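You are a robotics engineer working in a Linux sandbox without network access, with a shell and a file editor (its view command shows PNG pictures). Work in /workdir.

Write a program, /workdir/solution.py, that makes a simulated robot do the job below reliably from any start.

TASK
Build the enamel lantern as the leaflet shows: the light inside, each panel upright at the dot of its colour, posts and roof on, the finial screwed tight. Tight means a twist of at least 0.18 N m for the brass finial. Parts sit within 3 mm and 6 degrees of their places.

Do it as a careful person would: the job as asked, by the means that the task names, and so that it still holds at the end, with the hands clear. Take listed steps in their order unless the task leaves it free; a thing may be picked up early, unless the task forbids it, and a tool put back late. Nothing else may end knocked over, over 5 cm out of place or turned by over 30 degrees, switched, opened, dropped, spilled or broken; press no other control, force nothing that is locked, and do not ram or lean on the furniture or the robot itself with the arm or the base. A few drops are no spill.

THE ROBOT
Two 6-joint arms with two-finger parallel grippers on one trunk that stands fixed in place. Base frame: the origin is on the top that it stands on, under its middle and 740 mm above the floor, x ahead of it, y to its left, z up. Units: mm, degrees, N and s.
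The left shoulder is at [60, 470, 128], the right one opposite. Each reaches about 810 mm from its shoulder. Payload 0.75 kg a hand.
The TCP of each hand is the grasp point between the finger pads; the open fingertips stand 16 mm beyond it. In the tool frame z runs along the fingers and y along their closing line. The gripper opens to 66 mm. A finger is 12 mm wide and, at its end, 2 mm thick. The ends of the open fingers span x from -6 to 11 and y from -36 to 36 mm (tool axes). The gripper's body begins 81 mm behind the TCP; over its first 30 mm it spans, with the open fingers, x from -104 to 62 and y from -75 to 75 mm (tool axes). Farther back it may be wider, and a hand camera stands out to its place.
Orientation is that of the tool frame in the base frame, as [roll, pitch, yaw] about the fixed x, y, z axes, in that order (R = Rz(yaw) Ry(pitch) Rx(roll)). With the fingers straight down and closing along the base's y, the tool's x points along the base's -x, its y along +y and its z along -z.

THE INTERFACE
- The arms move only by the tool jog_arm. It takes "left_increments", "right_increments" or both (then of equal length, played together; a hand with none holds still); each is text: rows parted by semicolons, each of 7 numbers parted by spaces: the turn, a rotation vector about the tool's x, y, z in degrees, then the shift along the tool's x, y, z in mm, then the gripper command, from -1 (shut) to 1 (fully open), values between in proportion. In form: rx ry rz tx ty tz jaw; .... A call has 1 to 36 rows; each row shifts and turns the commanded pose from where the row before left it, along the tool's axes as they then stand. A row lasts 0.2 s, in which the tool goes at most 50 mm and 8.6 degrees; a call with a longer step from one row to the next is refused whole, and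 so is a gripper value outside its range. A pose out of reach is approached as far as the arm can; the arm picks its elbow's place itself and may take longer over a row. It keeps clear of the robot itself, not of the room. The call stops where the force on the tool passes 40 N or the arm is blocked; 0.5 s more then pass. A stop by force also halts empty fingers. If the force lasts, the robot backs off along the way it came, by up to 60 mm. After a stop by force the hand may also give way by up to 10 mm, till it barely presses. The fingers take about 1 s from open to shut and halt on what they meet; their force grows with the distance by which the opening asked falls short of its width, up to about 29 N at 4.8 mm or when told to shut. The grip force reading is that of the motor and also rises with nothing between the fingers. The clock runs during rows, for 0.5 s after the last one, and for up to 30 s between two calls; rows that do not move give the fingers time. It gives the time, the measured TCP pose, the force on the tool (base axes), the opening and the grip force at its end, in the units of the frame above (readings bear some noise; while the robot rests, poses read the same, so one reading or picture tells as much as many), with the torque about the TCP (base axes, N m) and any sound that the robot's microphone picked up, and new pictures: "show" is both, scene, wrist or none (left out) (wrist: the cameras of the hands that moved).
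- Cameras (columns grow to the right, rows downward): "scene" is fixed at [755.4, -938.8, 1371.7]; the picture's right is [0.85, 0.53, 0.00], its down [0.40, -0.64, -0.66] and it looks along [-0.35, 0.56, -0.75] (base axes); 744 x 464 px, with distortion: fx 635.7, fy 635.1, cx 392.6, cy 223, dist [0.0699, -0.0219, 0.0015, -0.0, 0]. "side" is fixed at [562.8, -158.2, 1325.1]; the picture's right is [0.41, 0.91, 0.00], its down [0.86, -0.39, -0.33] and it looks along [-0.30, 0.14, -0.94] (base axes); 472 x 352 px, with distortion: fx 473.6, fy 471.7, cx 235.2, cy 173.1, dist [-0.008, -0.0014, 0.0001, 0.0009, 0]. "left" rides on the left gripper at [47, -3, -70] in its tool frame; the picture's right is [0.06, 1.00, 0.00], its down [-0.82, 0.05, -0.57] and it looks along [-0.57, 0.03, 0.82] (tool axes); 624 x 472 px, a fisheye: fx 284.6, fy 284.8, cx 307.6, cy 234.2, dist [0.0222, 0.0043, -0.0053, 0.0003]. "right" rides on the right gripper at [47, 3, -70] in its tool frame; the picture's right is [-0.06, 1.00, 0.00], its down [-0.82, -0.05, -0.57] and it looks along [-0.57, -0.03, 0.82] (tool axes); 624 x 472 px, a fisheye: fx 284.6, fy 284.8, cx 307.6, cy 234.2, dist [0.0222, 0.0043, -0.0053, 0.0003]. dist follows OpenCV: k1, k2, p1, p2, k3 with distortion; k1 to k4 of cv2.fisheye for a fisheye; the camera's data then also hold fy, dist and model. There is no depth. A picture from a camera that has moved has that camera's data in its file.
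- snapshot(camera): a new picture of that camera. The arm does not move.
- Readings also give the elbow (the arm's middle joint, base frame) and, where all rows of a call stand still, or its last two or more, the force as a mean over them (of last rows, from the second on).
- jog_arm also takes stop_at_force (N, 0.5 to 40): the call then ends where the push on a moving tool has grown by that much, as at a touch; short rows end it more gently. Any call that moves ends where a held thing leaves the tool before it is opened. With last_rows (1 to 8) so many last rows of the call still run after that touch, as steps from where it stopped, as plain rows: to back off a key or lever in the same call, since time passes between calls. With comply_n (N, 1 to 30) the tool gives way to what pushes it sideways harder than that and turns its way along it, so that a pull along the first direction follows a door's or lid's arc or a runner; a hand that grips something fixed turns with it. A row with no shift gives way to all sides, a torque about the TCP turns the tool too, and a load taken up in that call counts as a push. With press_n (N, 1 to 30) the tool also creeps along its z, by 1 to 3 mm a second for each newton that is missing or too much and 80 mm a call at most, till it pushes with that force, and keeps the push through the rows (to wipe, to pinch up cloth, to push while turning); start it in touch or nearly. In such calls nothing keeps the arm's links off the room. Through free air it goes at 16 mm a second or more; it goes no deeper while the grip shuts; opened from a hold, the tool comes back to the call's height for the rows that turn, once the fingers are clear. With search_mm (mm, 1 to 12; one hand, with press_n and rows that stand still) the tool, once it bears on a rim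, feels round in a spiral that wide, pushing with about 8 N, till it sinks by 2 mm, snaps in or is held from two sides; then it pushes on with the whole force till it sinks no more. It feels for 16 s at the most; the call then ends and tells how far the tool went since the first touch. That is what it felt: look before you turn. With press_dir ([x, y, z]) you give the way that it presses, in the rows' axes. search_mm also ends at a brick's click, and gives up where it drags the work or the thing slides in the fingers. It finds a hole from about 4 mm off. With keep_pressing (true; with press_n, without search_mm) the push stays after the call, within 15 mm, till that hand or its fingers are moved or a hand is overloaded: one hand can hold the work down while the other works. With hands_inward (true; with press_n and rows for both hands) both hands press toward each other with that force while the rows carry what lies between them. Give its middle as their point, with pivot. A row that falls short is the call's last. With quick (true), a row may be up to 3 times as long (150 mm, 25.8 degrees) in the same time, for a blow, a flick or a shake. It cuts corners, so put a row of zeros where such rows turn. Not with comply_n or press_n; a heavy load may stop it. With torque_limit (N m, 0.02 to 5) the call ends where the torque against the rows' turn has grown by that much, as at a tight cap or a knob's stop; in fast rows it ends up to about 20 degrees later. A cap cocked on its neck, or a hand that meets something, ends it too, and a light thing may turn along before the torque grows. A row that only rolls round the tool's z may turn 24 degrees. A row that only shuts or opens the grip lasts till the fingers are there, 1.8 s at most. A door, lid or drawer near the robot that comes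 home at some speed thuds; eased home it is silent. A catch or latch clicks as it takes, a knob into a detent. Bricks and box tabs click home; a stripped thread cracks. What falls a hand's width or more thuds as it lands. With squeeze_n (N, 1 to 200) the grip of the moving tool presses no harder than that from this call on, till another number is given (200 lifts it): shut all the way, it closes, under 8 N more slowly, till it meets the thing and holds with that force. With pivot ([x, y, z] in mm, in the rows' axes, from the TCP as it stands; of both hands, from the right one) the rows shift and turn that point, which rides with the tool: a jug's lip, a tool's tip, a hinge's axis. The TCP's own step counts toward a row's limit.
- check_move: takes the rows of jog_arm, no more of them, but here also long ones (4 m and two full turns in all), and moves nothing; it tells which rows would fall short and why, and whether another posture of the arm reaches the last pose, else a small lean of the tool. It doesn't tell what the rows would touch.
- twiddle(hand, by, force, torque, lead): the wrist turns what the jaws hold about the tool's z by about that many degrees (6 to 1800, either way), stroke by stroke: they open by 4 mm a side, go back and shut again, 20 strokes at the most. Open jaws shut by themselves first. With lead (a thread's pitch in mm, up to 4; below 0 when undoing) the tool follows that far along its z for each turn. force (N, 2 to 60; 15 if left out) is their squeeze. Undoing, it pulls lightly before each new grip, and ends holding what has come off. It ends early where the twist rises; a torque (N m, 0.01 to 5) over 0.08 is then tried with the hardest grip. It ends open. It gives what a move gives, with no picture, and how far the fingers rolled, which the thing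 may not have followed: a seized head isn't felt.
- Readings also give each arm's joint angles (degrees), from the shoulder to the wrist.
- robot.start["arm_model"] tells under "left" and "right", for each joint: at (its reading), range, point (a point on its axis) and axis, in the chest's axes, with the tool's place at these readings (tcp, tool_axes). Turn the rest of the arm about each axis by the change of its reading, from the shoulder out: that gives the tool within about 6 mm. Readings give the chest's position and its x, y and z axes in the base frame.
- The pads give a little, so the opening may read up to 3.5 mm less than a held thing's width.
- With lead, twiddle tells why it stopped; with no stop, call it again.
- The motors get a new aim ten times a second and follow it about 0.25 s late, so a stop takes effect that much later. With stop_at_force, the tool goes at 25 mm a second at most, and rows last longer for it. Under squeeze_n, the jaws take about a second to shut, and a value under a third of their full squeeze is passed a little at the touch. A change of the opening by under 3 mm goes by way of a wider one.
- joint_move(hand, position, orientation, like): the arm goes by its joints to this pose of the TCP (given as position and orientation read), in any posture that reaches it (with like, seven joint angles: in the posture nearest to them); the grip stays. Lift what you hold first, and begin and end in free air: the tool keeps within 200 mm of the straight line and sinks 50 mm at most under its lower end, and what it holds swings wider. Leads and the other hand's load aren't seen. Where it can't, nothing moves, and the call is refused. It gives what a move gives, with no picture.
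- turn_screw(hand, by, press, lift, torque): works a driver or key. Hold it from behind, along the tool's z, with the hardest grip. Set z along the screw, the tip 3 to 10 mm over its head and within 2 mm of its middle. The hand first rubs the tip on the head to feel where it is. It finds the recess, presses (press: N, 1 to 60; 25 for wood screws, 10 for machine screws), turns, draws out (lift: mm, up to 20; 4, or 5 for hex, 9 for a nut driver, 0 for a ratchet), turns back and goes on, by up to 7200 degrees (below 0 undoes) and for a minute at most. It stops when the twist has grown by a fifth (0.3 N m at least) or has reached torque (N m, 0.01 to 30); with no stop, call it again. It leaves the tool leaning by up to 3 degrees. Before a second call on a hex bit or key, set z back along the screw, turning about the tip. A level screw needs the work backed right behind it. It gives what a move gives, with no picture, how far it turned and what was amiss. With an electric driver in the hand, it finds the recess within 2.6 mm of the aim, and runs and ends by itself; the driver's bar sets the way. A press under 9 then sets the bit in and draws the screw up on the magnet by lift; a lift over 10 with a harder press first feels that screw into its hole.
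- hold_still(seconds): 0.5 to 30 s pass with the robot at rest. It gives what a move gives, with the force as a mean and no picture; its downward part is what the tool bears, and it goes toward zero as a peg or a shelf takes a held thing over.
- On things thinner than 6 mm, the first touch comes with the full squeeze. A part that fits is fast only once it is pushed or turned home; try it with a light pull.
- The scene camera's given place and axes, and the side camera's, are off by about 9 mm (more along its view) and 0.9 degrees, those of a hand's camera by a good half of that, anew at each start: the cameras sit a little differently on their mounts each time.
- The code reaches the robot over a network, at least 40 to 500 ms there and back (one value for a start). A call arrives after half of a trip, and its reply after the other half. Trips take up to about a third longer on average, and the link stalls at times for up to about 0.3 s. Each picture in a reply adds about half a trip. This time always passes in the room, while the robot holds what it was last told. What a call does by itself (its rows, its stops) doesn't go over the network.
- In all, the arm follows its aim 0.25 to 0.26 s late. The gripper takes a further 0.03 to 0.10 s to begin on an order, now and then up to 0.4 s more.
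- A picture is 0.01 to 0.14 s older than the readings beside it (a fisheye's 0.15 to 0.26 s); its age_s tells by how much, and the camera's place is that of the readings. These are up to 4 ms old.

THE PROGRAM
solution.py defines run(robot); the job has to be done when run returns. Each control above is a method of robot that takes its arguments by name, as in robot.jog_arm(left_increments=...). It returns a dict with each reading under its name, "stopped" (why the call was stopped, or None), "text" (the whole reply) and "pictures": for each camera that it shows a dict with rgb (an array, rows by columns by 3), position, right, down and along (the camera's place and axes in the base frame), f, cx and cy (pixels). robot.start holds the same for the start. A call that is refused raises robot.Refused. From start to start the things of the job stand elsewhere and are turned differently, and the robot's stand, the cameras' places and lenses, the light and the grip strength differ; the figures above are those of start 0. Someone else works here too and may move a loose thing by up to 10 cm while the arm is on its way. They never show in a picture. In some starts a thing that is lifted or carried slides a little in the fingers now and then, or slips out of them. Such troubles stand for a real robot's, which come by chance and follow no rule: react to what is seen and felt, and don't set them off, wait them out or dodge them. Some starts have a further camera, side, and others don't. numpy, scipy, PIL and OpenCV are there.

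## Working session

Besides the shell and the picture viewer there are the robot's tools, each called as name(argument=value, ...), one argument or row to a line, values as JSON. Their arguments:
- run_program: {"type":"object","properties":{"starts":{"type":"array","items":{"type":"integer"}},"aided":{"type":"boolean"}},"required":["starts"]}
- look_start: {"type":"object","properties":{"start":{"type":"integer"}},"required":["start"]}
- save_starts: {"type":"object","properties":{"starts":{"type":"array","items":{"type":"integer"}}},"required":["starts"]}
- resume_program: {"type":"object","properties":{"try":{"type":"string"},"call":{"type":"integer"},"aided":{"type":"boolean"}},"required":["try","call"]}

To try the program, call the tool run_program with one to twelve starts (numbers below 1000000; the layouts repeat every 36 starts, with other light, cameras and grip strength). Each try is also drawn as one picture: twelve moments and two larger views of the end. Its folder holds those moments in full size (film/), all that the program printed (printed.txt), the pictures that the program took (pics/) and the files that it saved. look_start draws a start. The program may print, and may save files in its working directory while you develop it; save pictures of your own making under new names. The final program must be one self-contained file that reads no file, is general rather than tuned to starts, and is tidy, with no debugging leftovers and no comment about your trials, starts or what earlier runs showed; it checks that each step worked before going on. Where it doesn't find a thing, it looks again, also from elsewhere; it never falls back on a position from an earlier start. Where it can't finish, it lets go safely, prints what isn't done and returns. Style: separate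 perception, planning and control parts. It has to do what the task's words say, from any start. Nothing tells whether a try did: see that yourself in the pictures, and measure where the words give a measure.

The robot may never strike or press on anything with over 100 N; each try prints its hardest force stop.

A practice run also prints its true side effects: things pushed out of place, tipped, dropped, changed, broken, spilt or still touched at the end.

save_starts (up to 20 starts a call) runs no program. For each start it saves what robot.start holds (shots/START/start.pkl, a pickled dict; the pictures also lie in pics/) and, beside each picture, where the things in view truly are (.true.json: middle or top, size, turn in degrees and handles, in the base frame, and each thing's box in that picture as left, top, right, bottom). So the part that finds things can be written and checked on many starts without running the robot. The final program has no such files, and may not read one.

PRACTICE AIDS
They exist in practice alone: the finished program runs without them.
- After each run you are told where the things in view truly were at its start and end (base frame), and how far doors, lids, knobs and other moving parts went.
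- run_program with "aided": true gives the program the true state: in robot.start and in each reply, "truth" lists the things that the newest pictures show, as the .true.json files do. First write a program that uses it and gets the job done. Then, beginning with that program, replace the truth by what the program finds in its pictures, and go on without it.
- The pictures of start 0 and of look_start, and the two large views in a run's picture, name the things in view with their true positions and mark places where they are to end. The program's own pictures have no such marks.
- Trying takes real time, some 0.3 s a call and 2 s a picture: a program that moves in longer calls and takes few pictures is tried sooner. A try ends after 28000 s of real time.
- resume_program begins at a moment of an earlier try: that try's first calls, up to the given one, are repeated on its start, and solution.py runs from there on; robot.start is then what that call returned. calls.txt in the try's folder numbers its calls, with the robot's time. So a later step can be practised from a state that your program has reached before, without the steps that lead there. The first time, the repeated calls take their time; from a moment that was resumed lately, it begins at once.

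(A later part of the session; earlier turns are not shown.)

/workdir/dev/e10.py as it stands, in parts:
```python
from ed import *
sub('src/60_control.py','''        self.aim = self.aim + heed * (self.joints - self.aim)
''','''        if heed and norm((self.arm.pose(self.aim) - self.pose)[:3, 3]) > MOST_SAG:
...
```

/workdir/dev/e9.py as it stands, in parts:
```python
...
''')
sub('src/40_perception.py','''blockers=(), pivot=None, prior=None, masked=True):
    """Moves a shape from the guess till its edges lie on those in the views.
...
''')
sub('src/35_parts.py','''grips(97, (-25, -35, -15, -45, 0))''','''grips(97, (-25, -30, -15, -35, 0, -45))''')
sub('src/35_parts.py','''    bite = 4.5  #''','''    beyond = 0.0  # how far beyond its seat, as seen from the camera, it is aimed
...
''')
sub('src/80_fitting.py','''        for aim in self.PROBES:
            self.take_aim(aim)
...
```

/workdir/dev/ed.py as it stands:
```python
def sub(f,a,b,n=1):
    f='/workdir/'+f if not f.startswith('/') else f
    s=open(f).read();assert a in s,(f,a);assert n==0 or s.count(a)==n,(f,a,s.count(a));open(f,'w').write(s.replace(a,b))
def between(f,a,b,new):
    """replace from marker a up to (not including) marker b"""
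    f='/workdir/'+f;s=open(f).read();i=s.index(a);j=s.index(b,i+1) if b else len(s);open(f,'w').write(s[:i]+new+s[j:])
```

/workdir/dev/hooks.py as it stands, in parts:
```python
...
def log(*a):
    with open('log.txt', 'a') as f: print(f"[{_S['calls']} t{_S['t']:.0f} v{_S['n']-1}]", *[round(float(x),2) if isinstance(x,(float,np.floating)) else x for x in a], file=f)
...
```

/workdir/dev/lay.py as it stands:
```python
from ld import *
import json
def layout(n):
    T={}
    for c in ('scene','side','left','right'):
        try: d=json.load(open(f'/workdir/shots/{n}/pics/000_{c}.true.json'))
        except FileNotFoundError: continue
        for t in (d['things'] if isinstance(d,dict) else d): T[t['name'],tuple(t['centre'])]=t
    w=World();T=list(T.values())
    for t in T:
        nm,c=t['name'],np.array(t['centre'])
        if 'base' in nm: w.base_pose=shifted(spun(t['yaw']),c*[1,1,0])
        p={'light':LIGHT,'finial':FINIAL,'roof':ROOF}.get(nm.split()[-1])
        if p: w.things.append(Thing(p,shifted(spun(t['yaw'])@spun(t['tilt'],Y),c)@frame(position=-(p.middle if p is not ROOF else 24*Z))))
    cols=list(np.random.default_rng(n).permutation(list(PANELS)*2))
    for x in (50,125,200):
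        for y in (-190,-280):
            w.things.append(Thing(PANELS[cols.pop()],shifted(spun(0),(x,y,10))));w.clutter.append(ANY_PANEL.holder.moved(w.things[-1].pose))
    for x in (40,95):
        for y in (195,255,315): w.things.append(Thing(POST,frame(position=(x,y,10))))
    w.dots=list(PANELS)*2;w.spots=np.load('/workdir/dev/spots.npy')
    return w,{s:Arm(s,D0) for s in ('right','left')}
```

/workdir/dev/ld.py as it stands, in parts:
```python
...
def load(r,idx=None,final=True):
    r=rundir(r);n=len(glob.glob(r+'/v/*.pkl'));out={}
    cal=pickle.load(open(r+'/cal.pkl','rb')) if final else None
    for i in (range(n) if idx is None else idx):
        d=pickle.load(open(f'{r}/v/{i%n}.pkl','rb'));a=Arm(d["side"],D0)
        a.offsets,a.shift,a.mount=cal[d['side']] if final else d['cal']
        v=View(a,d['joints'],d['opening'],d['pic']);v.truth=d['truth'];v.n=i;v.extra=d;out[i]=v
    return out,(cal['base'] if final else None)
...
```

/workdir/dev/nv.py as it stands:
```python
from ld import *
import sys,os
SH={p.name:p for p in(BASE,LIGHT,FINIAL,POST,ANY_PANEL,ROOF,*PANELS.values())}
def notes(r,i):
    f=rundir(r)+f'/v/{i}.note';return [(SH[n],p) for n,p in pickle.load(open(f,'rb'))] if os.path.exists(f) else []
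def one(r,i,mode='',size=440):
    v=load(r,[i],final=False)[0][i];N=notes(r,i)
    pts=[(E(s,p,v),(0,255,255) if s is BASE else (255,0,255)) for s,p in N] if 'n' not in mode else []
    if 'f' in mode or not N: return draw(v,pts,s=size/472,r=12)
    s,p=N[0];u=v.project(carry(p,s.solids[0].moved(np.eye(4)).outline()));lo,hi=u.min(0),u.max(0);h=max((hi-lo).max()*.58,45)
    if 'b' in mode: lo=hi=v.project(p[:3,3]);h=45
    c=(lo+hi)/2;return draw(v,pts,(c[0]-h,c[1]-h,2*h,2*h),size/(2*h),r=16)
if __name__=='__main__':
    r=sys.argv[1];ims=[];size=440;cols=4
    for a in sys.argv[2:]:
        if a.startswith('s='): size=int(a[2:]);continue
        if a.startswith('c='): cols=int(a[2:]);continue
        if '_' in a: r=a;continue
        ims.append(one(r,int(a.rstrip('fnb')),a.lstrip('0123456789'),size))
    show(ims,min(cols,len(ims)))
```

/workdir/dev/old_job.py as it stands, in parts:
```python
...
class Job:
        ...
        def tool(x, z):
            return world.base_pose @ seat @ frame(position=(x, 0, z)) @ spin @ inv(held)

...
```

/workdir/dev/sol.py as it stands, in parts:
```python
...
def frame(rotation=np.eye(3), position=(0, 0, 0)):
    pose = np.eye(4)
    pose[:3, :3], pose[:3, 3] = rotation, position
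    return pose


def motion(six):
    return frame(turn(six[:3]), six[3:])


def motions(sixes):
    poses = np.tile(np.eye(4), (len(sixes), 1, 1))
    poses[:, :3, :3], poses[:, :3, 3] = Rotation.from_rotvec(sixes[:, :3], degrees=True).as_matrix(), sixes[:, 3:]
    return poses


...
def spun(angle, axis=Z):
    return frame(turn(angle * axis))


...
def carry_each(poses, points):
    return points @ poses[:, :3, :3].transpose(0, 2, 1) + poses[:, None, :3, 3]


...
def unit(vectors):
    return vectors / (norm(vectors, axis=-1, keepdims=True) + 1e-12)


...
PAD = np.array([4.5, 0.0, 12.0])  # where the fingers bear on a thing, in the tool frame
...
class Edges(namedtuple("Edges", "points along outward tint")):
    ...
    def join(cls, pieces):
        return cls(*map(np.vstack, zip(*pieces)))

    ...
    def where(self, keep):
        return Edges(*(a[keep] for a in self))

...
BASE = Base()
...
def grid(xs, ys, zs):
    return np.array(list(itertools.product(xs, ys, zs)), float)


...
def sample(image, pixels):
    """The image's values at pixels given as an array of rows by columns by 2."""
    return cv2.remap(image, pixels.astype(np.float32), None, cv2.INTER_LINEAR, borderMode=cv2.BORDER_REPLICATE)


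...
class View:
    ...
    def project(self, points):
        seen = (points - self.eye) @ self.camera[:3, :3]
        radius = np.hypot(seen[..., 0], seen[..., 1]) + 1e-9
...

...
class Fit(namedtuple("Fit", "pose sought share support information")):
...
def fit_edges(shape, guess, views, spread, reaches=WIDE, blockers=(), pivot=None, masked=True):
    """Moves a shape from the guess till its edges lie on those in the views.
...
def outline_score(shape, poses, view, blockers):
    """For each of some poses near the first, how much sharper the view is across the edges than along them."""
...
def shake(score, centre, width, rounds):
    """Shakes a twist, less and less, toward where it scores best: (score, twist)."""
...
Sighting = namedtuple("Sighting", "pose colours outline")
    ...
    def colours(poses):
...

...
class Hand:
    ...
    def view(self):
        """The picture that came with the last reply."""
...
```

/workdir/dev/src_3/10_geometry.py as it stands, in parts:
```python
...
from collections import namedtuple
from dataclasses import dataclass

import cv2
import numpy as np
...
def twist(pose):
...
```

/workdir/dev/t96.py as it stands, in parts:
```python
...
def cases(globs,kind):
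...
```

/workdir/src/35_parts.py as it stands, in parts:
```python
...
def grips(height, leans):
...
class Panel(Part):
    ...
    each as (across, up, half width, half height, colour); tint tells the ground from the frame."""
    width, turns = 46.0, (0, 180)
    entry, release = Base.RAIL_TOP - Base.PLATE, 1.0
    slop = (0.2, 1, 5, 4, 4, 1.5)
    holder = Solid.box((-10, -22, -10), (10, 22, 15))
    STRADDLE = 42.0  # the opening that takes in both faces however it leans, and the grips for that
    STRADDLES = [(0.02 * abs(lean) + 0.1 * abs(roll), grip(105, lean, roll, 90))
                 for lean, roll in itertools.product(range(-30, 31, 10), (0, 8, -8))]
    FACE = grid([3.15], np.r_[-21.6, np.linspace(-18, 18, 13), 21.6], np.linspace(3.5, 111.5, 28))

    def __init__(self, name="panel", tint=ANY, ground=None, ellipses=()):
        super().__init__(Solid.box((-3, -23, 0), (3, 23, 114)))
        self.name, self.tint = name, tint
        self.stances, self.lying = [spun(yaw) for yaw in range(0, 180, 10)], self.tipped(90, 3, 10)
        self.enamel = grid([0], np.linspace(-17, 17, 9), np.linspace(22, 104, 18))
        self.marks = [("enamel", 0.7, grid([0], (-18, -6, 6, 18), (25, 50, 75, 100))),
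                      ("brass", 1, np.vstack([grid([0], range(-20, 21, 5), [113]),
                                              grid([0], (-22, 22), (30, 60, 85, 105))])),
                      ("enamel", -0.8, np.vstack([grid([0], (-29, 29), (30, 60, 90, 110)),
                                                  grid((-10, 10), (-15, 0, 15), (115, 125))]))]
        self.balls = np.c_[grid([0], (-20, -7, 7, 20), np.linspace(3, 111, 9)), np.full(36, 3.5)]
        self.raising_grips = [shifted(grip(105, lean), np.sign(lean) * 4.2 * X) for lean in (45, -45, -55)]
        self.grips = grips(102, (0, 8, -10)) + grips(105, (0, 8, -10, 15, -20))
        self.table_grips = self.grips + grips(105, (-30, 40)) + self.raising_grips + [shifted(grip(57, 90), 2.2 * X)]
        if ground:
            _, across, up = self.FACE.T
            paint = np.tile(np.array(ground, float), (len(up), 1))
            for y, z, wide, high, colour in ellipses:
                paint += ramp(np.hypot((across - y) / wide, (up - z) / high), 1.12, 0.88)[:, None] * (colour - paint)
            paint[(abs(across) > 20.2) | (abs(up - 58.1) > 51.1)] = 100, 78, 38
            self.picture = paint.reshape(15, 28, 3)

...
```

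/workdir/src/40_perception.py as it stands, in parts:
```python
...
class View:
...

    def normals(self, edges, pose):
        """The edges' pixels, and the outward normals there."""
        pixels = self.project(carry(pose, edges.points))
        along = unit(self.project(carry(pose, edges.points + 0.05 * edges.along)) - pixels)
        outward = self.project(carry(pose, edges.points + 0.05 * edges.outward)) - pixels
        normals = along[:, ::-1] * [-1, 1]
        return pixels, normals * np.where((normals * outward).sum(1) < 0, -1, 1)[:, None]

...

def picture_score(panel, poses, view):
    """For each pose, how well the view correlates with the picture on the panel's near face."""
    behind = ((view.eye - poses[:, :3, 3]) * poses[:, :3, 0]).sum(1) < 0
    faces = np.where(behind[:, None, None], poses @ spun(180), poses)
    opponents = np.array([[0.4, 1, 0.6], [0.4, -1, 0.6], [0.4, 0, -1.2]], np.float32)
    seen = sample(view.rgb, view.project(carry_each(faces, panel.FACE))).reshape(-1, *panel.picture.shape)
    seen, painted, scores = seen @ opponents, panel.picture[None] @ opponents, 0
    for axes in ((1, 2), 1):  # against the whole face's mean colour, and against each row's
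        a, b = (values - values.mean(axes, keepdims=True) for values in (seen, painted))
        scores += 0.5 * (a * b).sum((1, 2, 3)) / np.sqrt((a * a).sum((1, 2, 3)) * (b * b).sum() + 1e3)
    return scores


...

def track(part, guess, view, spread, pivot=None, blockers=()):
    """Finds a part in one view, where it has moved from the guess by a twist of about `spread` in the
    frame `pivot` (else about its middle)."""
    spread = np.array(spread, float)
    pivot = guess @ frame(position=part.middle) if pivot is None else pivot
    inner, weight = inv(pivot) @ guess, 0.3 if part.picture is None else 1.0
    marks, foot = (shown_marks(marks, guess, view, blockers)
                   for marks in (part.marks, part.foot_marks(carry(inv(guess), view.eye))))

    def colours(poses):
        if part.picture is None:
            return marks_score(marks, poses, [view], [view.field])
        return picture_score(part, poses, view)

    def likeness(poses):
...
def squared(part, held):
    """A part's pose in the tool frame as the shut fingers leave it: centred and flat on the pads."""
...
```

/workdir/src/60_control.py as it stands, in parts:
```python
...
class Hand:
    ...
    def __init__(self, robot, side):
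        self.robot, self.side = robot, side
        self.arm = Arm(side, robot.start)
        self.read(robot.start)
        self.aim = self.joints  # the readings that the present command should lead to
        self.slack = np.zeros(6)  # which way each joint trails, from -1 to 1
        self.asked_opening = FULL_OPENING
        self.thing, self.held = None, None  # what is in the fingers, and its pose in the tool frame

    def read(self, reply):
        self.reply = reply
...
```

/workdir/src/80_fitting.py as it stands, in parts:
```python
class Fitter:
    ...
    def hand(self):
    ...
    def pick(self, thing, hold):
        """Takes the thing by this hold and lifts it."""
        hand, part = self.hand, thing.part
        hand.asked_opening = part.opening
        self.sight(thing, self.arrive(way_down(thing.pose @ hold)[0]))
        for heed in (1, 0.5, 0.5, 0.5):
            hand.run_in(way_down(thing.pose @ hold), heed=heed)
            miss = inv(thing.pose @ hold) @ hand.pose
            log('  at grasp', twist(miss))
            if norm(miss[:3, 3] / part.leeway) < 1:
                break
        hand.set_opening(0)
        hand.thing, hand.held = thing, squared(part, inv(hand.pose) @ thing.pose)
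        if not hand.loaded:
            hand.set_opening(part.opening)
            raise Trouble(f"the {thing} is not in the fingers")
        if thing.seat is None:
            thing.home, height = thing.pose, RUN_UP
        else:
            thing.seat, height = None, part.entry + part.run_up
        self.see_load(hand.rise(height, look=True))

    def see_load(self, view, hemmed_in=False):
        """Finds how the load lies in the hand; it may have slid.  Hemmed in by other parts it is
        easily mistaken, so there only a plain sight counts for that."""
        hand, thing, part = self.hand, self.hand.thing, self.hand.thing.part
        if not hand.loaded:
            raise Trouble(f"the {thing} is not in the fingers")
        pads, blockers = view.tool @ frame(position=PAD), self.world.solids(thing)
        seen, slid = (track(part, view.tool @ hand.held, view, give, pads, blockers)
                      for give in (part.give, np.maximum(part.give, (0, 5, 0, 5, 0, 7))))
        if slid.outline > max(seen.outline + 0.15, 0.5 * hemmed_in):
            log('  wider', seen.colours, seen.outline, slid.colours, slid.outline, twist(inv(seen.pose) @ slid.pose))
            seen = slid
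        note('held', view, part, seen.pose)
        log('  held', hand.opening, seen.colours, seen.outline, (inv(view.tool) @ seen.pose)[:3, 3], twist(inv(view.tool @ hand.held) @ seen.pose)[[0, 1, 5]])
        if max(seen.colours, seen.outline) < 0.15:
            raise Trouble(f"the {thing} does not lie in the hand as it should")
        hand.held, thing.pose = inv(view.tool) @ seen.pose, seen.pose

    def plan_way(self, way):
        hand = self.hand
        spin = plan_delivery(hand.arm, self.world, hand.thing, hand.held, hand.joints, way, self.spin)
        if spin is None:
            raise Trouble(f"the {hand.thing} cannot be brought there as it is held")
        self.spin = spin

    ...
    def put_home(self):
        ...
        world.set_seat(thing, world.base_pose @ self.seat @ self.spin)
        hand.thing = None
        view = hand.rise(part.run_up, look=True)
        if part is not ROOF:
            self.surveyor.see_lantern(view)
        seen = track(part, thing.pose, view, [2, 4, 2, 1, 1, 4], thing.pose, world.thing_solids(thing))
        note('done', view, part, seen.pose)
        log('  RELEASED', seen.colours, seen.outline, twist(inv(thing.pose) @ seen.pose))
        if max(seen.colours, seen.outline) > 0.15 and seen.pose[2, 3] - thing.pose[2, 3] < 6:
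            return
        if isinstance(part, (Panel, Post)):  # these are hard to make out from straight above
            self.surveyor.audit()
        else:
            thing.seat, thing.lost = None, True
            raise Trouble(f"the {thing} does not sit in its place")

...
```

```bash
cd /workdir/dev; cp -r ../src src_4; cat > t100.py <<'E'
from nv import *
import sys,collections
from t96 import cases
cv2.setNumThreads(1)
W,S1,S2,FIT,NY,NZ=map(float,sys.argv[3].split(','))
PAINT=grid([3.15],np.linspace(-18,18,int(NY)),np.linspace(9,106,int(NZ)))
def detail(view):
    if 'detail' not in view.colours:
        sh=np.log(view.rgb+20)
        view.colours['detail']=np.tanh(6*(cv2.GaussianBlur(sh,(0,0),S1)-cv2.GaussianBlur(sh,(0,0),S2)))
    return view.colours['detail']
def face(poses,view):
    behind=((view.eye-poses[:,:3,3])*poses[:,:3,0]).sum(1)<0
    faces=np.where(behind[:,None,None],poses@spun(180),poses)
    return unit(sample(detail(view),view.project(carry_each(faces,PAINT))).reshape(len(poses),-1))
def track2(part,imprint,guess,view,spread,pivot,blockers=()):
    spread=np.array(spread,float);inner=inv(pivot)@guess
    def likeness(poses): return W*face(poses,view)@imprint
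    def score(trials):
        poses = pivot @ motions(trials) @ inner
        return (likeness(poses) + 1.5 * outline_score(part, poses, view, blockers)
                - 0.05 * np.log1p(((5 * trials / (spread + 3)) ** 2).sum(1)) - 0.01 * ((trials / spread) ** 2).sum(1))
    trials = np.random.default_rng(0).normal(0, spread, (600, 6))
    scores, starts = likeness(pivot @ motions(trials) @ inner), [np.zeros(6)]
    for _ in range(2):
        starts.append(trials[scores.argmax()])
        scores[norm((trials - starts[-1]) / (spread + 1), axis=1) < 0.8] = -1
    width = np.minimum(spread, 0.7 + spread / 5)
    rough = max((shake(score, start, width, 5) for start in starts), key=lambda found: found[0])[1]
    pose = pivot @ motion(shake(score, rough, width / 3, 3)[1]) @ inner
    if FIT: pose = fit_edges(part, pose, [view], np.minimum(spread, 0.7), (2, 1.5, 1.5), blockers, pivot).pose
    return Sighting(pose, likeness(pose[None])[0]/W, 1.5 * outline_score(part, pose[None], view, blockers)[0])
HARD=[('038_start144',38),('038_start144',45),('038_start144',59),('038_start144',74),('038_start145',44),('038_start146',60),('038_start148',52),('038_start148',62),('038_start148',89),('038_start149',77),('038_start151',84),('038_start153',38),('038_start153',60),('038_start153',70),('037_start128',74),('037_start132',58),('037_start133',63),('037_start135',57),('037_start137',69),('037_start139',52),('037_start141',56),('037_start142',39)]
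if __name__=='__main__':
  out=[]
  for c in cases(['03[78]*'] if sys.argv[1]=='hard' else sys.argv[1].split(','),'panel'):
    run=c['run'];S=c['steps']
    if sys.argv[1]=='hard' and (run[-12:],S[1]['v']) not in HARD: continue
    v=load(run,[S[0]['v']],final=False)[0][S[0]['v']];N=notes(run,v.n)
    if not N or N[0][0] is BASE: continue
    part,pose=N[0];held=inv(v.tool)@pose;imp=face(pose[None],v)[0];row=[];t0=time.time()
    for s in S[1:]:
        w=load(run,[s['v']],final=False)[0][s['v']]
        t=track2(part,imp,w.tool@held,w,part.give,w.tool@frame(position=PAD));held=inv(w.tool)@t.pose
        row.append((s['v'],t.colours,held[:3,3]-S[0]['held'],s['held']-S[0]['held'],'tried' in s,'home' in s,s['seen'],t.outline))
    out.append((run,c['name'],c['lean'],row))
  pickle.dump(out,open(sys.argv[2],'wb'))
E
cat > t101.py <<'E'
import pickle,sys,numpy as np
O=[pickle.load(open(f,'rb')) for f in sys.argv[1:]]
f=lambda a:' '.join(f'{x:.1f}' for x in a)
for cs in zip(*O):
    run,name,lean,row=cs[0];print(run[-3:],row[0][0],name,round(lean),'tried',[i for i,r in enumerate(row) if r[4]],'old x',f([r[3][0] for r in row]),'z',f([r[3][2] for r in row][-2:]))
    for c in cs: row=c[3];print('      x',f([r[2][0] for r in row]),'| z',f([r[2][2] for r in row][-2:]),'| min',f([min(r[1] for r in row),min(r[7] for r in row)]))
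E
export OMP_NUM_THREADS=1 OPENBLAS_NUM_THREADS=1; time (timeout 560 python3 t100.py hard a.pkl 1.5,0.8,3,0,15,50 &  timeout 560 python3 t100.py hard b.pkl 3,1.0,4,0,15,50; wait); python3 t101.py a.pkl b.pkl
```

```text
128 74 blue 8 tried [2] old x 2.4 2.4 2.5 2.6 z 6.5 6.6
      x 2.3 2.2 2.2 1.9 | z 5.7 6.0 | min 0.7 0.5
      x 2.5 2.3 2.2 2.1 | z 5.8 6.2 | min 0.7 0.5
132 58 teal 22 tried [5] old x 11.1 13.1 15.0 15.5 11.3 12.5 12.5 z 4.9 4.8
      x -0.5 -0.8 -1.1 -1.0 -1.3 -1.2 -0.9 | z 0.1 0.2 | min 0.6 0.8
      x -0.9 -1.5 -1.6 -1.5 -1.3 -1.5 -1.5 | z -0.1 -0.1 | min 0.7 0.8
133 63 teal 8 tried [5] old x 0.2 1.3 -0.1 1.3 2.5 -0.6 -0.0 z 6.0 6.4
      x -0.4 -0.4 -0.5 -0.5 -0.4 -0.9 -1.6 | z 5.5 5.6 | min 0.5 0.5
      x -0.5 -0.5 -0.5 -0.5 -0.5 -0.9 -2.0 | z 5.7 5.4 | min 0.6 0.5
135 57 teal 8 tried [5] old x -0.7 0.3 0.5 0.2 1.4 2.6 0.8 z 0.5 0.3
      x -0.4 1.1 1.0 -0.6 -0.6 -0.6 -1.0 | z -0.2 -0.5 | min 0.4 0.6
      x -0.3 1.9 2.2 -0.5 -0.6 -0.4 -0.9 | z -0.3 -0.3 | min 0.5 0.5
137 69 teal 8 tried [5] old x 2.8 3.2 4.6 -0.2 2.8 -0.1 -0.3 z 0.8 0.9
      x -0.7 -0.8 -0.9 -0.7 -0.6 -0.9 -2.0 | z -0.1 -0.1 | min 0.6 0.6
      x -0.7 -0.7 -0.9 -0.8 -0.6 -0.9 -2.0 | z -0.1 -0.3 | min 0.6 0.6
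139 52 teal 8 tried [5, 7] old x -0.0 1.5 0.1 2.1 4.0 -0.1 0.0 0.0 -0.0 z -0.2 -0.3
      x -0.5 -0.5 -0.5 -0.4 -0.6 -1.0 -0.6 -0.5 -0.9 | z -0.5 -0.7 | min 0.4 0.6
      x -0.4 -0.5 -0.4 -0.4 -0.5 -1.5 -0.5 -0.5 -0.7 | z -0.5 -0.3 | min 0.4 0.5
141 56 teal 8 tried [3] old x -0.2 0.1 -0.0 -0.1 -0.0 z 0.1 0.1
      x -0.5 -0.5 -0.4 -0.5 -1.2 | z -0.0 -0.3 | min 0.5 0.7
      x -0.6 -0.5 -0.4 -0.4 -1.1 | z -0.2 -0.6 | min 0.5 0.7
142 39 yellow 10 tried [4] old x -1.5 -1.6 -1.7 0.5 0.4 0.4 z -0.4 -0.3
      x 0.1 0.5 0.5 0.5 0.3 -0.7 | z -0.2 0.1 | min 0.8 0.8
      x -0.1 -0.2 -0.1 -0.2 0.1 -0.8 | z -0.1 0.1 | min 0.8 0.8
144 38 yellow 8 tried [2] old x -0.8 -1.0 -0.8 0.9 z 5.1 5.2
      x -1.0 -1.3 -1.1 -0.2 | z 4.6 4.5 | min 0.6 1.0
      x -1.0 -1.3 -1.1 -0.3 | z 4.8 4.4 | min 0.7 1.0
144 45 blue 8 tried [3] old x 4.5 4.5 5.2 4.4 4.7 z 4.3 4.3
      x 4.3 4.1 4.6 4.3 3.7 | z 4.5 4.3 | min 0.6 0.7
      x 4.5 4.1 4.8 4.4 4.1 | z 4.7 4.6 | min 0.6 0.6
144 59 teal 8 tried [5, 10] old x 0.3 0.2 1.8 2.8 4.9 7.3 -0.6 0.4 3.2 4.9 7.2 9.0 z 6.8 6.1
      x -0.4 -0.6 -0.4 -0.3 -0.6 -0.4 -3.1 -3.6 -3.6 -3.5 -3.7 -4.3 | z 4.9 4.9 | min 0.3 0.4
      x -0.4 -0.7 -0.5 -0.3 -0.7 -0.4 -3.1 -3.6 -3.4 -3.3 -3.4 -4.5 | z 4.3 4.4 | min 0.4 0.4
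144 74 blue 8 tried [4] old x 1.3 3.2 0.6 1.7 0.7 0.7 z 2.5 2.6
      x -0.3 -0.5 -0.7 -0.4 -0.7 -0.8 | z 1.7 1.6 | min 0.8 0.7
      x -0.3 -0.5 -0.9 -0.6 -0.8 -0.8 | z 1.6 1.4 | min 0.8 0.7
145 44 blue 16 tried [5] old x 2.6 1.3 1.2 2.8 0.5 1.4 1.1 z 0.6 0.5
      x 0.0 0.0 -0.0 0.1 0.1 0.1 0.5 | z -1.0 -0.7 | min 0.5 0.7
      x 0.0 -0.1 -0.0 0.0 0.2 0.1 1.3 | z -0.9 -0.5 | min 0.5 0.7
146 60 teal 8 tried [3] old x 1.5 0.0 -0.1 -0.5 -0.3 z 3.0 3.1
      x -0.7 -0.5 -0.6 -0.5 -1.0 | z 2.6 2.8 | min 0.5 0.6
      x -0.7 -0.6 -0.6 -0.6 -0.8 | z 2.9 3.1 | min 0.6 0.5
148 52 teal 8 tried [5] old x 0.0 0.7 2.4 4.2 1.9 3.9 1.0 z 0.7 0.4
      x -0.7 -0.4 -0.4 -0.4 -0.5 -0.4 -0.5 | z -0.6 -0.6 | min 0.5 0.6
      x -0.4 -0.4 -0.2 -0.2 -0.5 -0.2 -0.3 | z -0.4 -0.6 | min 0.6 0.6
148 62 teal 8 tried [5, 10, 12] old x 0.0 -0.3 0.4 1.6 4.3 -0.2 2.3 2.5 5.1 6.0 7.3 0.2 0.1 0.1 z 0.0 -0.1
      x -0.7 -0.7 -0.7 -0.6 -0.6 -0.1 -0.5 -0.7 -0.5 -0.2 -0.3 -0.3 -0.7 -0.9 | z 0.3 -0.1 | min 0.2 0.5
      x -0.7 -0.6 -0.6 -0.6 -0.5 -0.1 -0.4 -0.5 -0.5 -0.2 -0.2 2.6 -0.4 -0.7 | z 0.7 0.4 | min 0.4 0.3
148 89 yellow 8 tried [3] old x -0.2 -0.9 -0.9 -0.9 -1.1 z 7.4 7.4
      x -0.6 -1.3 -1.1 -1.1 -1.8 | z 7.1 6.9 | min 0.5 0.8
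      x -0.7 -1.3 -1.1 -1.2 -1.8 | z 7.2 7.0 | min 0.4 0.8
149 77 teal 8 tried [5] old x -0.5 0.2 0.6 2.3 0.1 1.2 -0.0 z 0.3 -0.2
      x -0.2 -0.3 -0.3 -0.3 -0.3 -0.1 -0.8 | z -0.1 -0.2 | min 0.6 0.7
      x -0.0 0.0 -0.2 -0.3 -0.4 -0.1 -0.9 | z 0.1 -0.1 | min 0.6 0.7
151 84 blue 8 tried [5] old x 0.8 0.1 1.8 2.8 -0.3 2.1 0.1 z 6.3 6.0
      x -0.2 0.1 -0.4 -1.0 -0.8 -0.8 -0.6 | z 5.5 5.5 | min 0.7 0.6
      x -0.2 -0.1 -0.4 -1.0 -0.8 -0.8 -0.6 | z 5.6 5.6 | min 0.6 0.5
153 38 yellow 20 tried [2, 4, 5, 6, 10, 11, 13, 17] old x -0.2 -3.3 -3.2 -3.3 -3.3 -3.3 -4.0 -6.4 -8.1 -5.7 -6.3 -6.2 -7.7 -7.7 -7.0 -7.0 -7.1 -7.1 -6.8 z 2.2 2.3
      x -0.0 0.8 0.1 0.5 1.0 0.6 -0.3 -2.6 -2.3 -2.4 -2.0 -2.5 -3.9 -4.2 -3.7 -3.4 -3.6 -3.5 -3.7 | z 1.6 1.6 | min 0.1 0.5
      x -0.1 1.0 0.1 0.5 0.6 0.7 -0.4 -2.5 3.3 -2.2 -2.0 -2.7 -4.0 -3.9 -3.7 -3.5 -3.6 -3.6 -3.7 | z 1.5 1.4 | min 0.2 0.5
153 60 blue 15 tried [5] old x -0.1 0.1 1.9 0.3 2.1 0.4 0.8 z 0.5 0.6
      x -0.2 -0.1 -0.4 -0.6 -0.5 -0.5 -0.4 | z -0.3 -0.3 | min 0.5 0.6
      x -0.2 -0.1 -0.2 -0.2 -0.3 -0.3 -0.3 | z -0.2 -0.3 | min 0.6 0.6
153 70 teal 16 tried [3] old x 0.8 2.3 0.4 0.5 0.6 z 0.2 0.3
      x -0.2 -0.1 -0.2 -0.1 -0.4 | z -0.2 -0.3 | min 0.3 0.6
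      x -0.0 0.1 0.0 0.1 0.3 | z -0.2 -0.1 | min 0.4 0.6
real	0m42.798s
user	1m20.049s
sys	0m2.602s
```

```bash
cd /workdir/dev; grep -E " v5[6-9]\]" ../runs/037_start132/log.txt | grep -v base | cut -c1-150; python3 nv.py 037_start132 56f 57f 58fn s=460 c=3
```

```text
[79 t321 v56] pick teal panel -0.13 0.46 [ 0.15  0.38 -0.36 -0.36 -0.15 -1.41]
[80 t326 v56]   at grasp [-0.07  0.02 -0.45  0.2   0.08 -1.2 ]
[82 t330 v57]   held 45.0 0.07 1.07 [-34.99   0.4  109.31] [ 0.14 -6.4   0.76]
[82 t330 v57]  insert teal panel right [ 70.45  37.94  53.72 -21.89  85.38 -97.32] 21.63
[83 t337 v58]   held 45.0 0.51 0.82 [-23.87   0.05 113.67] [-0.22  6.05  0.05]
[83 t337 v58]    seen [11.76  1.81 36.98]
[84 t344 v59]   held 45.0 0.53 0.68 [-21.85   0.56 114.26] [ 0.25  1.47 -0.03]
[84 t344 v59]    seen [ 1.05  0.41 13.  ]
```

View /workdir/pics/m.png

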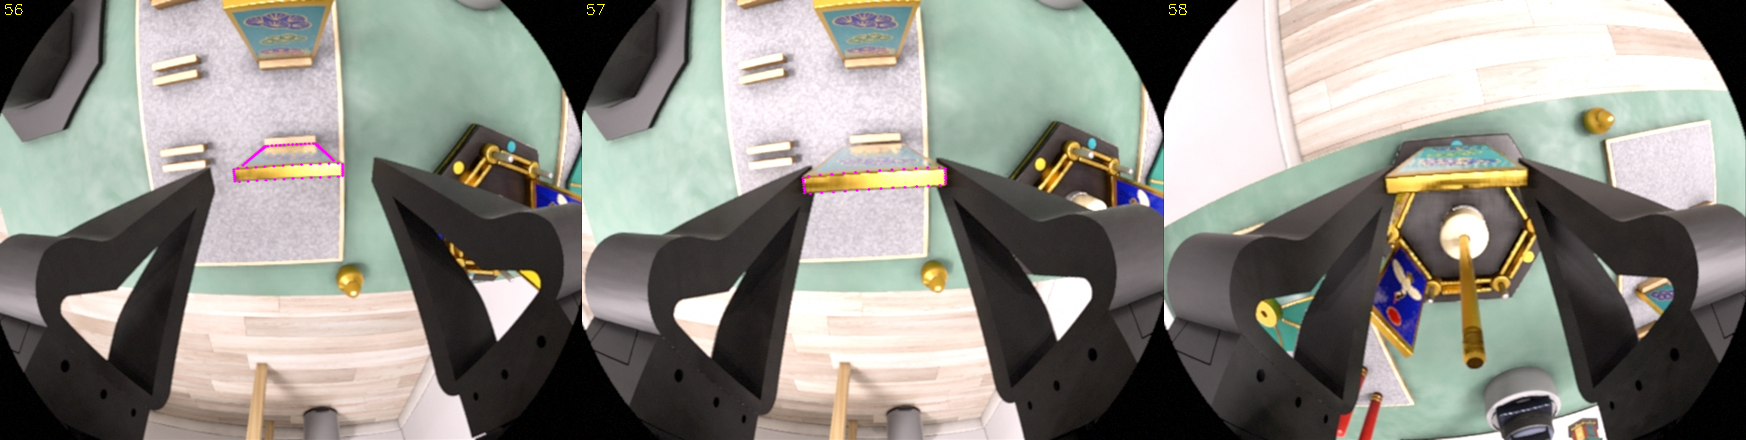

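```bash
cd /workdir/dev; cat > e11.py <<'E'
from ed import *
f='src/40_perception.py'
sub(f,'''    def normals(self, edges, pose):''','''    @cached_property
    def detail(self):
        """The picture's fine pattern, whatever the light."""
        shade = np.log(self.rgb + 20)
        return np.tanh(6 * (cv2.GaussianBlur(shade, (0, 0), 0.8) - cv2.GaussianBlur(shade, (0, 0), 3)))

    def normals(self, edges, pose):''')
between(f,'def picture_score(panel, poses, view):','''    seen, painted, scores =''','''def face_pixels(points, poses, view):
    """For each pose of a panel, where the view shows these points of its near face."""
    behind = ((view.eye - poses[:, :3, 3]) * poses[:, :3, 0]).sum(1) < 0
    return view.project(carry_each(np.where(behind[:, None, None], poses @ spun(180), poses), points))


def imprints(panel, poses, view):
    """For each pose, the fine pattern that the view shows on the panel's near face, as a unit vector."""
    return unit(sample(view.detail, face_pixels(panel.PATTERN, poses, view)).reshape(len(poses), -1))


def picture_score(panel, poses, view):
    """For each pose, how well the view correlates with the picture on the panel's near face."""
    opponents = np.array([[0.4, 1, 0.6], [0.4, -1, 0.6], [0.4, 0, -1.2]], np.float32)
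    seen = sample(view.rgb, face_pixels(panel.FACE, poses, view)).reshape(-1, *panel.picture.shape)
''')
sub(f,'''def track(part, guess, view, spread, pivot=None, blockers=()):
    """Finds a part in one view, where it has moved from the guess by a twist of about `spread` in the
    frame `pivot` (else about its middle)."""
    spread = np.array(spread, float)
    pivot = guess @ frame(position=part.middle) if pivot is None else pivot
    inner, weight = inv(pivot) @ guess, 0.3 if part.picture is None else 1.0
''','''def track(part, guess, view, spread, pivot=None, blockers=(), imprint=None):
    """Finds a part in one view, where it has moved from the guess by a twist of about `spread` in the
    frame `pivot` (else about its middle).  A panel's imprint from a like view keeps edges that lie
    behind it from being taken for its own."""
    spread = np.array(spread, float)
    pivot = guess @ frame(position=part.middle) if pivot is None else pivot
    inner, weight = inv(pivot) @ guess, 0.3 if part.picture is None else 1.0
''')
sub(f,'''    def likeness(poses):
        return weight''','''    def likeness(poses):
        if imprint is not None:
            return 0.5 * colours(poses) + 1.5 * imprints(part, poses, view) @ imprint
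        return weight''')
sub(f,'''    pose = fit_edges(part, pose, [view], np.minimum(spread, 0.7), (2, 1.5, 1.5), blockers, pivot).pose
''','''    if imprint is None:
        pose = fit_edges(part, pose, [view], np.minimum(spread, 0.7), (2, 1.5, 1.5), blockers, pivot).pose
''')
sub('src/10_geometry.py','from dataclasses import dataclass\n','from dataclasses import dataclass\nfrom functools import cached_property\n')
sub('src/35_parts.py','''np.linspace(3.5, 111.5, 28))
''','''np.linspace(3.5, 111.5, 28))
    PATTERN = grid([3.15], np.linspace(-18, 18, 15), np.linspace(9, 106, 50))
''')
sub('src/35_parts.py','''grips(102, (0, 8, -10)) + grips(105, (0, 8, -10, 15, -20))''','''grips(102, (0, -10, 8)) + grips(105, (0, -10, 8, -20))''')
sub('src/60_control.py','''        self.thing, self.held = None, None  # what is in the fingers, and its pose in the tool frame
''','''        self.thing, self.held = None, None  # what is in the fingers, and its pose in the tool frame
        self.imprint = None  # how a panel looked there when it was first seen
''')
f='src/80_fitting.py'
sub(f,'''        hand.thing, hand.held = thing, squared(part, inv(hand.pose) @ thing.pose)
''','''        hand.thing, hand.held, hand.imprint = thing, squared(part, inv(hand.pose) @ thing.pose), None
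''')
sub(f,'''view, give, pads, blockers)
''','''view, give, pads, blockers, hand.imprint)
''')
sub(f,'''        hand.held, thing.pose = inv(view.tool) @ seen.pose, seen.pose

''','''        hand.held, thing.pose = inv(view.tool) @ seen.pose, seen.pose
        if hand.imprint is None and isinstance(part, Panel):
            hand.imprint, = imprints(part, seen.pose[None], view)

''')
sub(f,'''        hand = self.hand
        if hand.thing is not None and not hand.loaded:''','''        hand = self.hand
        hand.imprint = None
        if hand.thing is not None and not hand.loaded:''')
E
python3 e11.py && cd .. && python3 build.py && cd dev && cat > t102.py <<'E'
from nv import *
import sys
from t96 import cases
cv2.setNumThreads(1)
out=[]
for c in cases(sys.argv[1].split(','),'panel'):
    run=c['run'];S=c['steps']
    v=load(run,[S[0]['v']],final=False)[0][S[0]['v']];N=notes(run,v.n)
    if not N or N[0][0] is BASE: continue
    part,pose=N[0];held=inv(v.tool)@pose;imp=imprints(part,pose[None],v)[0];row=[]
    for k,s in enumerate(S[1:]):
        w=load(run,[s['v']],final=False)[0][s['v']]
        t,sl=(track(part,w.tool@held,w,g,w.tool@frame(position=PAD),(),imp) for g in (part.give,np.maximum(part.give,(0,5,0,5,0,7))))
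        if sl.outline>max(t.outline+.15,.5*(k>0)): print('wider',run[-3:],s['v'],t.outline,sl.outline,twist(inv(t.pose)@sl.pose));t=sl
        held=inv(w.tool)@t.pose
        row.append((s['v'],t.colours,held[:3,3]-S[0]['held'],s['held']-S[0]['held'],'tried' in s,'home' in s,s['seen'],t.outline))
    out.append((run,c['name'],c['lean'],row))
pickle.dump(out,open(sys.argv[2],'wb'))
E
export OMP_NUM_THREADS=1 OPENBLAS_NUM_THREADS=1; time (timeout 570 python3 t102.py '038*' a.pkl &  timeout 570 python3 t102.py '037*' b.pkl; wait); python3 t99.py a.pkl b.pkl | tail -12; python3 - <<'E'
import pickle,numpy as np
f=lambda a:' '.join(f'{x:.1f}' for x in a)
for run,name,lean,row in pickle.load(open('a.pkl','rb'))+pickle.load(open('b.pkl','rb')):
    k=[i for i,r in enumerate(row) if r[4]]
    x=np.array([r[2][0] for r in row[:k[0]+1]]);dz=np.array([r[2][2]-r[3][2] for r in row])
    if np.ptp(x)>1.2 or abs(dz).max()>2.5 or min(r[7] for r in row)<0.35: print(run[-3:],row[0][0],name,round(lean),f([r[2][0] for r in row]),'|',f(dz),'|',f([r[7] for r in row]))
E
```

```text
2536 lines
('blue', 0) 12 drift new/old [0.09 0.47] way0 new/old [0.04 0.77] [0.1  0.47] score 0.68 0.71
('blue', 8) 25 drift new/old [0.2  0.84] way0 new/old [0.18 0.75] [1.   1.31] score 0.56 0.71
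('blue', 10) 6 drift new/old [0.27 0.58] way0 new/old [0.12 0.51] [0.08 0.45] score 0.51 0.7
('blue', 20) 4 drift new/old [0.07 0.92] way0 new/old [-0.18  0.82] [0.16 1.1 ] score 0.58 0.65
('teal', 0) 7 drift new/old [0.15 0.2 ] way0 new/old [-0.17  0.14] [0.13 0.1 ] score 0.48 0.58
('teal', 8) 22 drift new/old [0.25 1.96] way0 new/old [-0.4   0.12] [0.19 0.73] score 0.21 0.61
('teal', 10) 17 drift new/old [0.15 0.43] way0 new/old [-0.04  0.34] [0.09 0.38] score 0.34 0.63
('teal', 20) 2 drift new/old [0.39 0.85] way0 new/old [-0.35  5.97] [0.29 5.15] score -0.02 0.3
('yellow', 0) 10 drift new/old [0.14 0.82] way0 new/old [-0.12  0.  ] [0.2  0.63] score 0.73 0.82
('yellow', 8) 13 drift new/old [0.2  0.55] way0 new/old [-0.6  -0.32] [0.2 0.5] score 0.65 0.77
('yellow', 10) 20 drift new/old [0.36 0.64] way0 new/old [0.5  0.69] [1.08 1.14] score 0.81 0.85
('yellow', 20) 4 drift new/old [0.17 1.29] way0 new/old [1.55 1.59] [3.17 3.21] score 0.32 0.64
144 59 teal 8 -0.3 -0.6 -0.4 -0.3 -0.6 -0.5 -3.0 -3.6 -3.5 -3.4 -3.6 -4.3 | -0.2 -0.5 -0.8 -0.5 -1.1 -2.4 -0.9 -2.8 -2.8 -2.5 -1.9 -1.3 | 0.8 0.6 0.6 0.6 0.6 0.5 0.5 0.5 0.5 0.5 0.6 0.4
152 39 yellow 11 0.3 0.4 0.2 0.4 2.0 1.9 1.7 | 0.3 0.3 0.1 0.3 0.2 0.3 0.3 | 0.9 0.8 0.9 1.0 0.9 1.0 0.9
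132 58 teal 22 -0.6 -1.2 -1.2 -1.3 -1.3 -1.3 -1.3 | -4.3 -5.1 -6.0 -6.3 -4.5 -4.9 -4.7 | 1.1 0.9 0.8 0.8 0.8 1.0 0.9
135 57 teal 8 -0.4 1.0 -0.3 -0.5 -0.4 -0.5 -1.0 | 0.0 0.3 -0.5 -0.6 -1.0 -0.8 -0.8 | 0.8 0.6 0.8 0.7 0.8 0.7 0.6
real	4m45.108s
user	9m2.749s
sys	0m16.392s
```

```bash
cd /workdir/runs; python3 - <<'E'
import glob,re,collections,numpy as np
np.set_printoptions(precision=2,suppress=True,linewidth=200)
G=collections.defaultdict(list)
for d in sorted(glob.glob('03[1678]*')):
    for l in open(d+'/log.txt'):
        if ' insert ' in l: n=l.split(' insert ')[1].split()[:2];n='panel' if n[1]=='panel' else n[0]
        if 'RELEASED' in l: G[n].append([float(x) for x in re.findall(r'-?\d+\.?\d*',l.split('RELEASED')[1])])
for n,a in G.items():
    a=np.array([r for r in a if len(r)==8]);print(n,len(a),'dz',np.percentile(a[:,7],[0,1,5,50,95,99,100]),'best',np.percentile(a[:,:2].max(1),[0,1,5,50]), 'rx',np.percentile(abs(a[:,2]),[50,95,99,100]))
E
cat /workdir/dev/t52.py
```

```text
light 48 dz [-1.18 -1.1  -0.88 -0.18  0.55  1.31  1.53] best [0.64 0.65 0.68 0.78] rx [0.55 2.1  2.16 2.18]
panel 274 dz [-6.82 -2.72 -2.17 -1.21 -0.04  1.06  1.8 ] best [0.08 0.13 0.59 0.78] rx [0.13 0.63 0.86 2.48]
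post 255 dz [-2.27 -1.45 -1.16 -0.27  1.03  1.92  4.52] best [0.   0.29 0.6  0.8 ] rx [0.19 1.07 1.79 2.85]
roof 45 dz [0.39 0.48 0.88 1.52 2.43 2.66 2.76] best [1.16 1.17 1.22 1.34] rx [0.12 0.41 0.51 0.55]
finial 41 dz [-1.27 -1.13 -0.13  1.31  2.4   2.74  2.86] best [0.51 0.51 0.53 0.64] rx [0.47 1.38 1.67 1.77]
from lay import *
import sys
cv2.setNumThreads(1)
def park(a): return a.joints(frame(tool_rotation(60*a.sign),(300,-430*a.sign,260)))
for n in map(int,sys.argv[1:]):
    w,A=layout(n);out=[];t0=time.time();at={s:park(a) for s,a in A.items()}
    w.clutter+=[POST.holder.moved(t.pose) for t in w.loose(POST)]
    def go(s,r,q,tag):
        if q is None or not r.any_route(at[s],q): out.append(f'NOROUTE-{tag}')
        if q is not None: at[s]=q
    def views(tag,s,*a,**k):
        r=Router(A[s],w.obstacles(),66);V=viewpoints(r,at[s],*a,**k)
        if len(V)<a[2]: out.append(f'FEW-{tag}-{s}')
        for q in V: go(s,r,q,tag)
        return V
    try:
      for part,seat in leaflet_steps(w,A):
        way=way_in(part,w.base_pose@seat)
        if part is ROOF or part is POST and not w.fitted(Post):
            for s in A: views('audit',s,carry(w.base_pose,85*Z),250,3,leans=(-35,-20),rolls=(-10,0,10))
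            for p in w.fitted(Panel):
                plan_approach(list(A.values()),w,p,way_down(p.pose),Panel.STRADDLES,42)
        if part in (LIGHT,FINIAL):
            t=w.loose(part)[0];views('insp','right',t.middle,185,3,leans=(-25,0,20),rolls=(-25,0,25))
        if part is FINIAL:
            for s in A: views('sides',s,carry(w.base_pose,85*Z),250,3,leans=(-35,-20),rolls=(-10,0,10))
        for k in range(3):
            p=plan_fetch(A.values(),w,w.loose(part),way);a=A[p.side];t=p.thing
            out.append(part.name[:2]+p.side[0].upper()+str(round(angle_between(p.hold[:3,2],-Z)))+('' if p.way is way else '*'))
            go(p.side,Router(a,w.obstacles(),part.opening),a.joints(way_down(t.pose@p.hold)[0]),'pick')
            t.pose=p.way[-1]@p.spin;at[p.side]=a.joints(shifted(t.pose@p.hold,part.run_up*Z),-3)
            if at[p.side] is None: out.append('NORISE');at[p.side]=a.joints(t.pose@p.hold)
            if p.way is way: w.set_seat(t,w.base_pose@seat@p.spin);break
      out.append(str(wrist_range(a,t.pose@p.hold)))
      for s in A: go(s,Router(A[s],w.obstacles(),46),park(A[s]),'park')
    except Trouble as e: out.append(f'TROUBLE {e}')
    print(n,round(time.time()-t0),' '.join(out),flush=True)
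```

```bash
cd /workdir/dev; python3 - <<'E'
from ed import *
sub('src/80_fitting.py','''and seen.pose[2, 3] - thing.pose[2, 3] < 6:''','''and -4.5 < seen.pose[2, 3] - thing.pose[2, 3] < 6:''')
E
cd ..; python3 build.py; cd dev; export OMP_NUM_THREADS=1 OPENBLAS_NUM_THREADS=1; (timeout 570 python3 t52.py $(seq 0 17) > o1.txt & timeout 570 python3 t52.py $(seq 18 35) > o2.txt; wait); cat o1.txt o2.txt | sed -E 's/ po[LR][0-9]+//g' | cut -c1-130; cat lay.py
```

```text
2536 lines
0 17 liR50 teR8 yeR0 blR10 blR10 yeR0 teR10 roL15 fiR0 (-160, 160)
1 18 liR50 teR20 yeR10 blR0 blR0 yeR10 teR10 roL0 fiR42* fiL0 (-160, 160)
2 19 liR50 teR20 yeR20 blR10 blR0 yeR10 teR10 roL15 fiR0* fiL0 (-160, 160)
3 30 liR50 teR10 yeR0 blR0 blR10 yeR10 teR10 roL15 fiR125* fiR42* fiR0 (-160, 160)
4 17 liR50 teR8 yeR10 blR0 blR0 yeR10 teR10 roL15 fiR0 (-160, 160)
5 26 liR50 teR0 yeR0 blR0 blR10 yeR10 teR10 roL15 fiR58* fiR0 (-160, 160)
6 17 liR50 blR10 teR0 yeR10 yeR10 teR0 blR10 roL15 fiR0 (-160, 160)
7 17 liR50 teR10 yeR10 blR0 blR10 yeR10 teR10 roL0 fiR42* fiR0 (-160, 160)
8 21 liR50 teR10 yeR0 blR0 blR10 yeR10 teR10 roL15 fiR0 (-160, 160)
9 19 liR50 teR20 yeR20 blR20 blR0 yeR10 teR10 roL15 fiR25* fiL0 (-160, 160)
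10 19 liR50 yeR8 blR0 teR10 teR10 blR0 yeR10 roL0 fiR0 (-160, 160)
11 18 liR50 teR0 yeR0 blR0 blR0 yeR10 teR10 roL15 fiR0 (-160, 160)
12 21 liR50 blR20 teR10 yeR0 yeR0 teR10 blR10 roL15 fiR0* fiL0 (-160, 160)
13 20 liR50 teR10 yeR0 blR0 blR0 yeR10 teR10 roL15 fiR0 (-160, 160)
14 19 liR50 blR8 teR10 yeR0 yeR0 teR10 blR10 roL15 fiR0 (-160, 160)
15 19 liR50 teR10 yeR0 blR0 blR10 yeR0 teR10 roL15 fiR0 (-160, 160)
16 29 liR90* liR50 blR10 teR10 yeR0 yeR0 teR10 blR10 roL15 fiR0 (-160, 160)
17 21 liR50 teR10 yeR0 blR0 blR10 yeR10 teR10 roL15 fiR0 (-160, 160)
18 20 liR50 teR0 yeR0 blR0 blR10 yeR10 teR10 roL15 fiR0 (-160, 160)
19 20 liR50 teR10 yeR10 blR0 blR10 yeR10 teR10 roL0 fiR42* fiR0 (-160, 160)
20 17 liR50 blR0 teR0 yeR0 yeR10 teR0 blR10 roL15 fiR25* fiR0 (-160, 160)
21 21 liR50 teR0 yeR0 blR0 blR10 yeR10 teR10 roL15 fiR0 (-80, 160)
22 20 liR50 teR20 yeR10 blR0 blR0 yeR10 teR10 roL15 fiR0* fiL0 (-160, 160)
23 15 liR50 yeR8 blR0 teR10 teR10 blR0 yeR10 roL15 fiR0 (-160, 160)
24 19 liR50 teR20 yeR20 blR10 blR8 yeR10 teR10 roL15 fiR0* fiL0 (-160, 160)
25 17 liR45 teR10 yeR0 blR0 blR0 yeR10 teR10 roL0 fiR0 (-80, 160)
26 21 liR45 teR10 yeR0 blR0 blR10 yeR10 teR10 roL15 fiR25* fiR0 (-160, 160)
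27 18 liR45 teR0 yeR0 blR0 blR10 yeR10 teR10 roL15 fiR0 (-160, 160)
28 28 liR90* liR50 teR0 yeR0 blR0 blR10 yeR10 teR10 roL15 fiR0 (-160, 160)
29 21 liR50 yeR10 blR10 teR0 teR0 blR10 yeR10 roL15 fiR52* fiR0 (-160, 160)
30 22 liR50 teR20 yeR10 blR10 blR0 yeR10 teR10 roL15 fiR0* fiL0 (-160, 160)
31 21 liR50 teR0 yeR0 blR0 blR10 yeR10 teR10 roL15 fiR0 (-160, 160)
32 41 liR50 blR0 teR0 yeR0 yeR10 teR0 blR10 roL15 fiR125* fiR42* fiR0 (-160, 160)
33 21 liR50 teR0 yeR0 blR0 blR10 yeR10 teR10 roL15 fiR0 (-160, 160)
34 22 liR45 teR10 yeR0 blR0 blR10 yeR10 teR10 roL15 fiR0 (-160, 160)
35 36 liR45 teR0 yeR0 blR0 blR10 yeR10 teR10 roL15 fiR90* fiR42* fiR0 (-160, 160)
from ld import *
import json
def layout(n):
    T={}
    for c in ('scene','side','left','right'):
        try: d=json.load(open(f'/workdir/shots/{n}/pics/000_{c}.true.json'))
        except FileNotFoundError: continue
        for t in (d['things'] if isinstance(d,dict) else d): T[t['name'],tuple(t['centre'])]=t
    w=World();T=list(T.values())
    for t in T:
        nm,c=t['name'],np.array(t['centre'])
        if 'base' in nm: w.base_pose=shifted(spun(t['yaw']),c*[1,1,0])
        p={'light':LIGHT,'finial':FINIAL,'roof':ROOF}.get(nm.split()[-1])
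        if p: w.things.append(Thing(p,shifted(spun(t['yaw'])@spun(t['tilt'],Y),c)@frame(position=-(p.middle if p is not ROOF else 24*Z))))
    cols=list(np.random.default_rng(n).permutation(list(PANELS)*2))
    for x in (50,125,200):
        for y in (-190,-280):
            w.things.append(Thing(PANELS[cols.pop()],shifted(spun(0),(x,y,10))));w.clutter.append(ANY_PANEL.holder.moved(w.things[-1].pose))
    for x in (40,95):
        for y in (195,255,315): w.things.append(Thing(POST,frame(position=(x,y,10))))
    w.dots=list(PANELS)*2;w.spots=np.load('/workdir/dev/spots.npy')
    return w,{s:Arm(s,D0) for s in ('right','left')}
```

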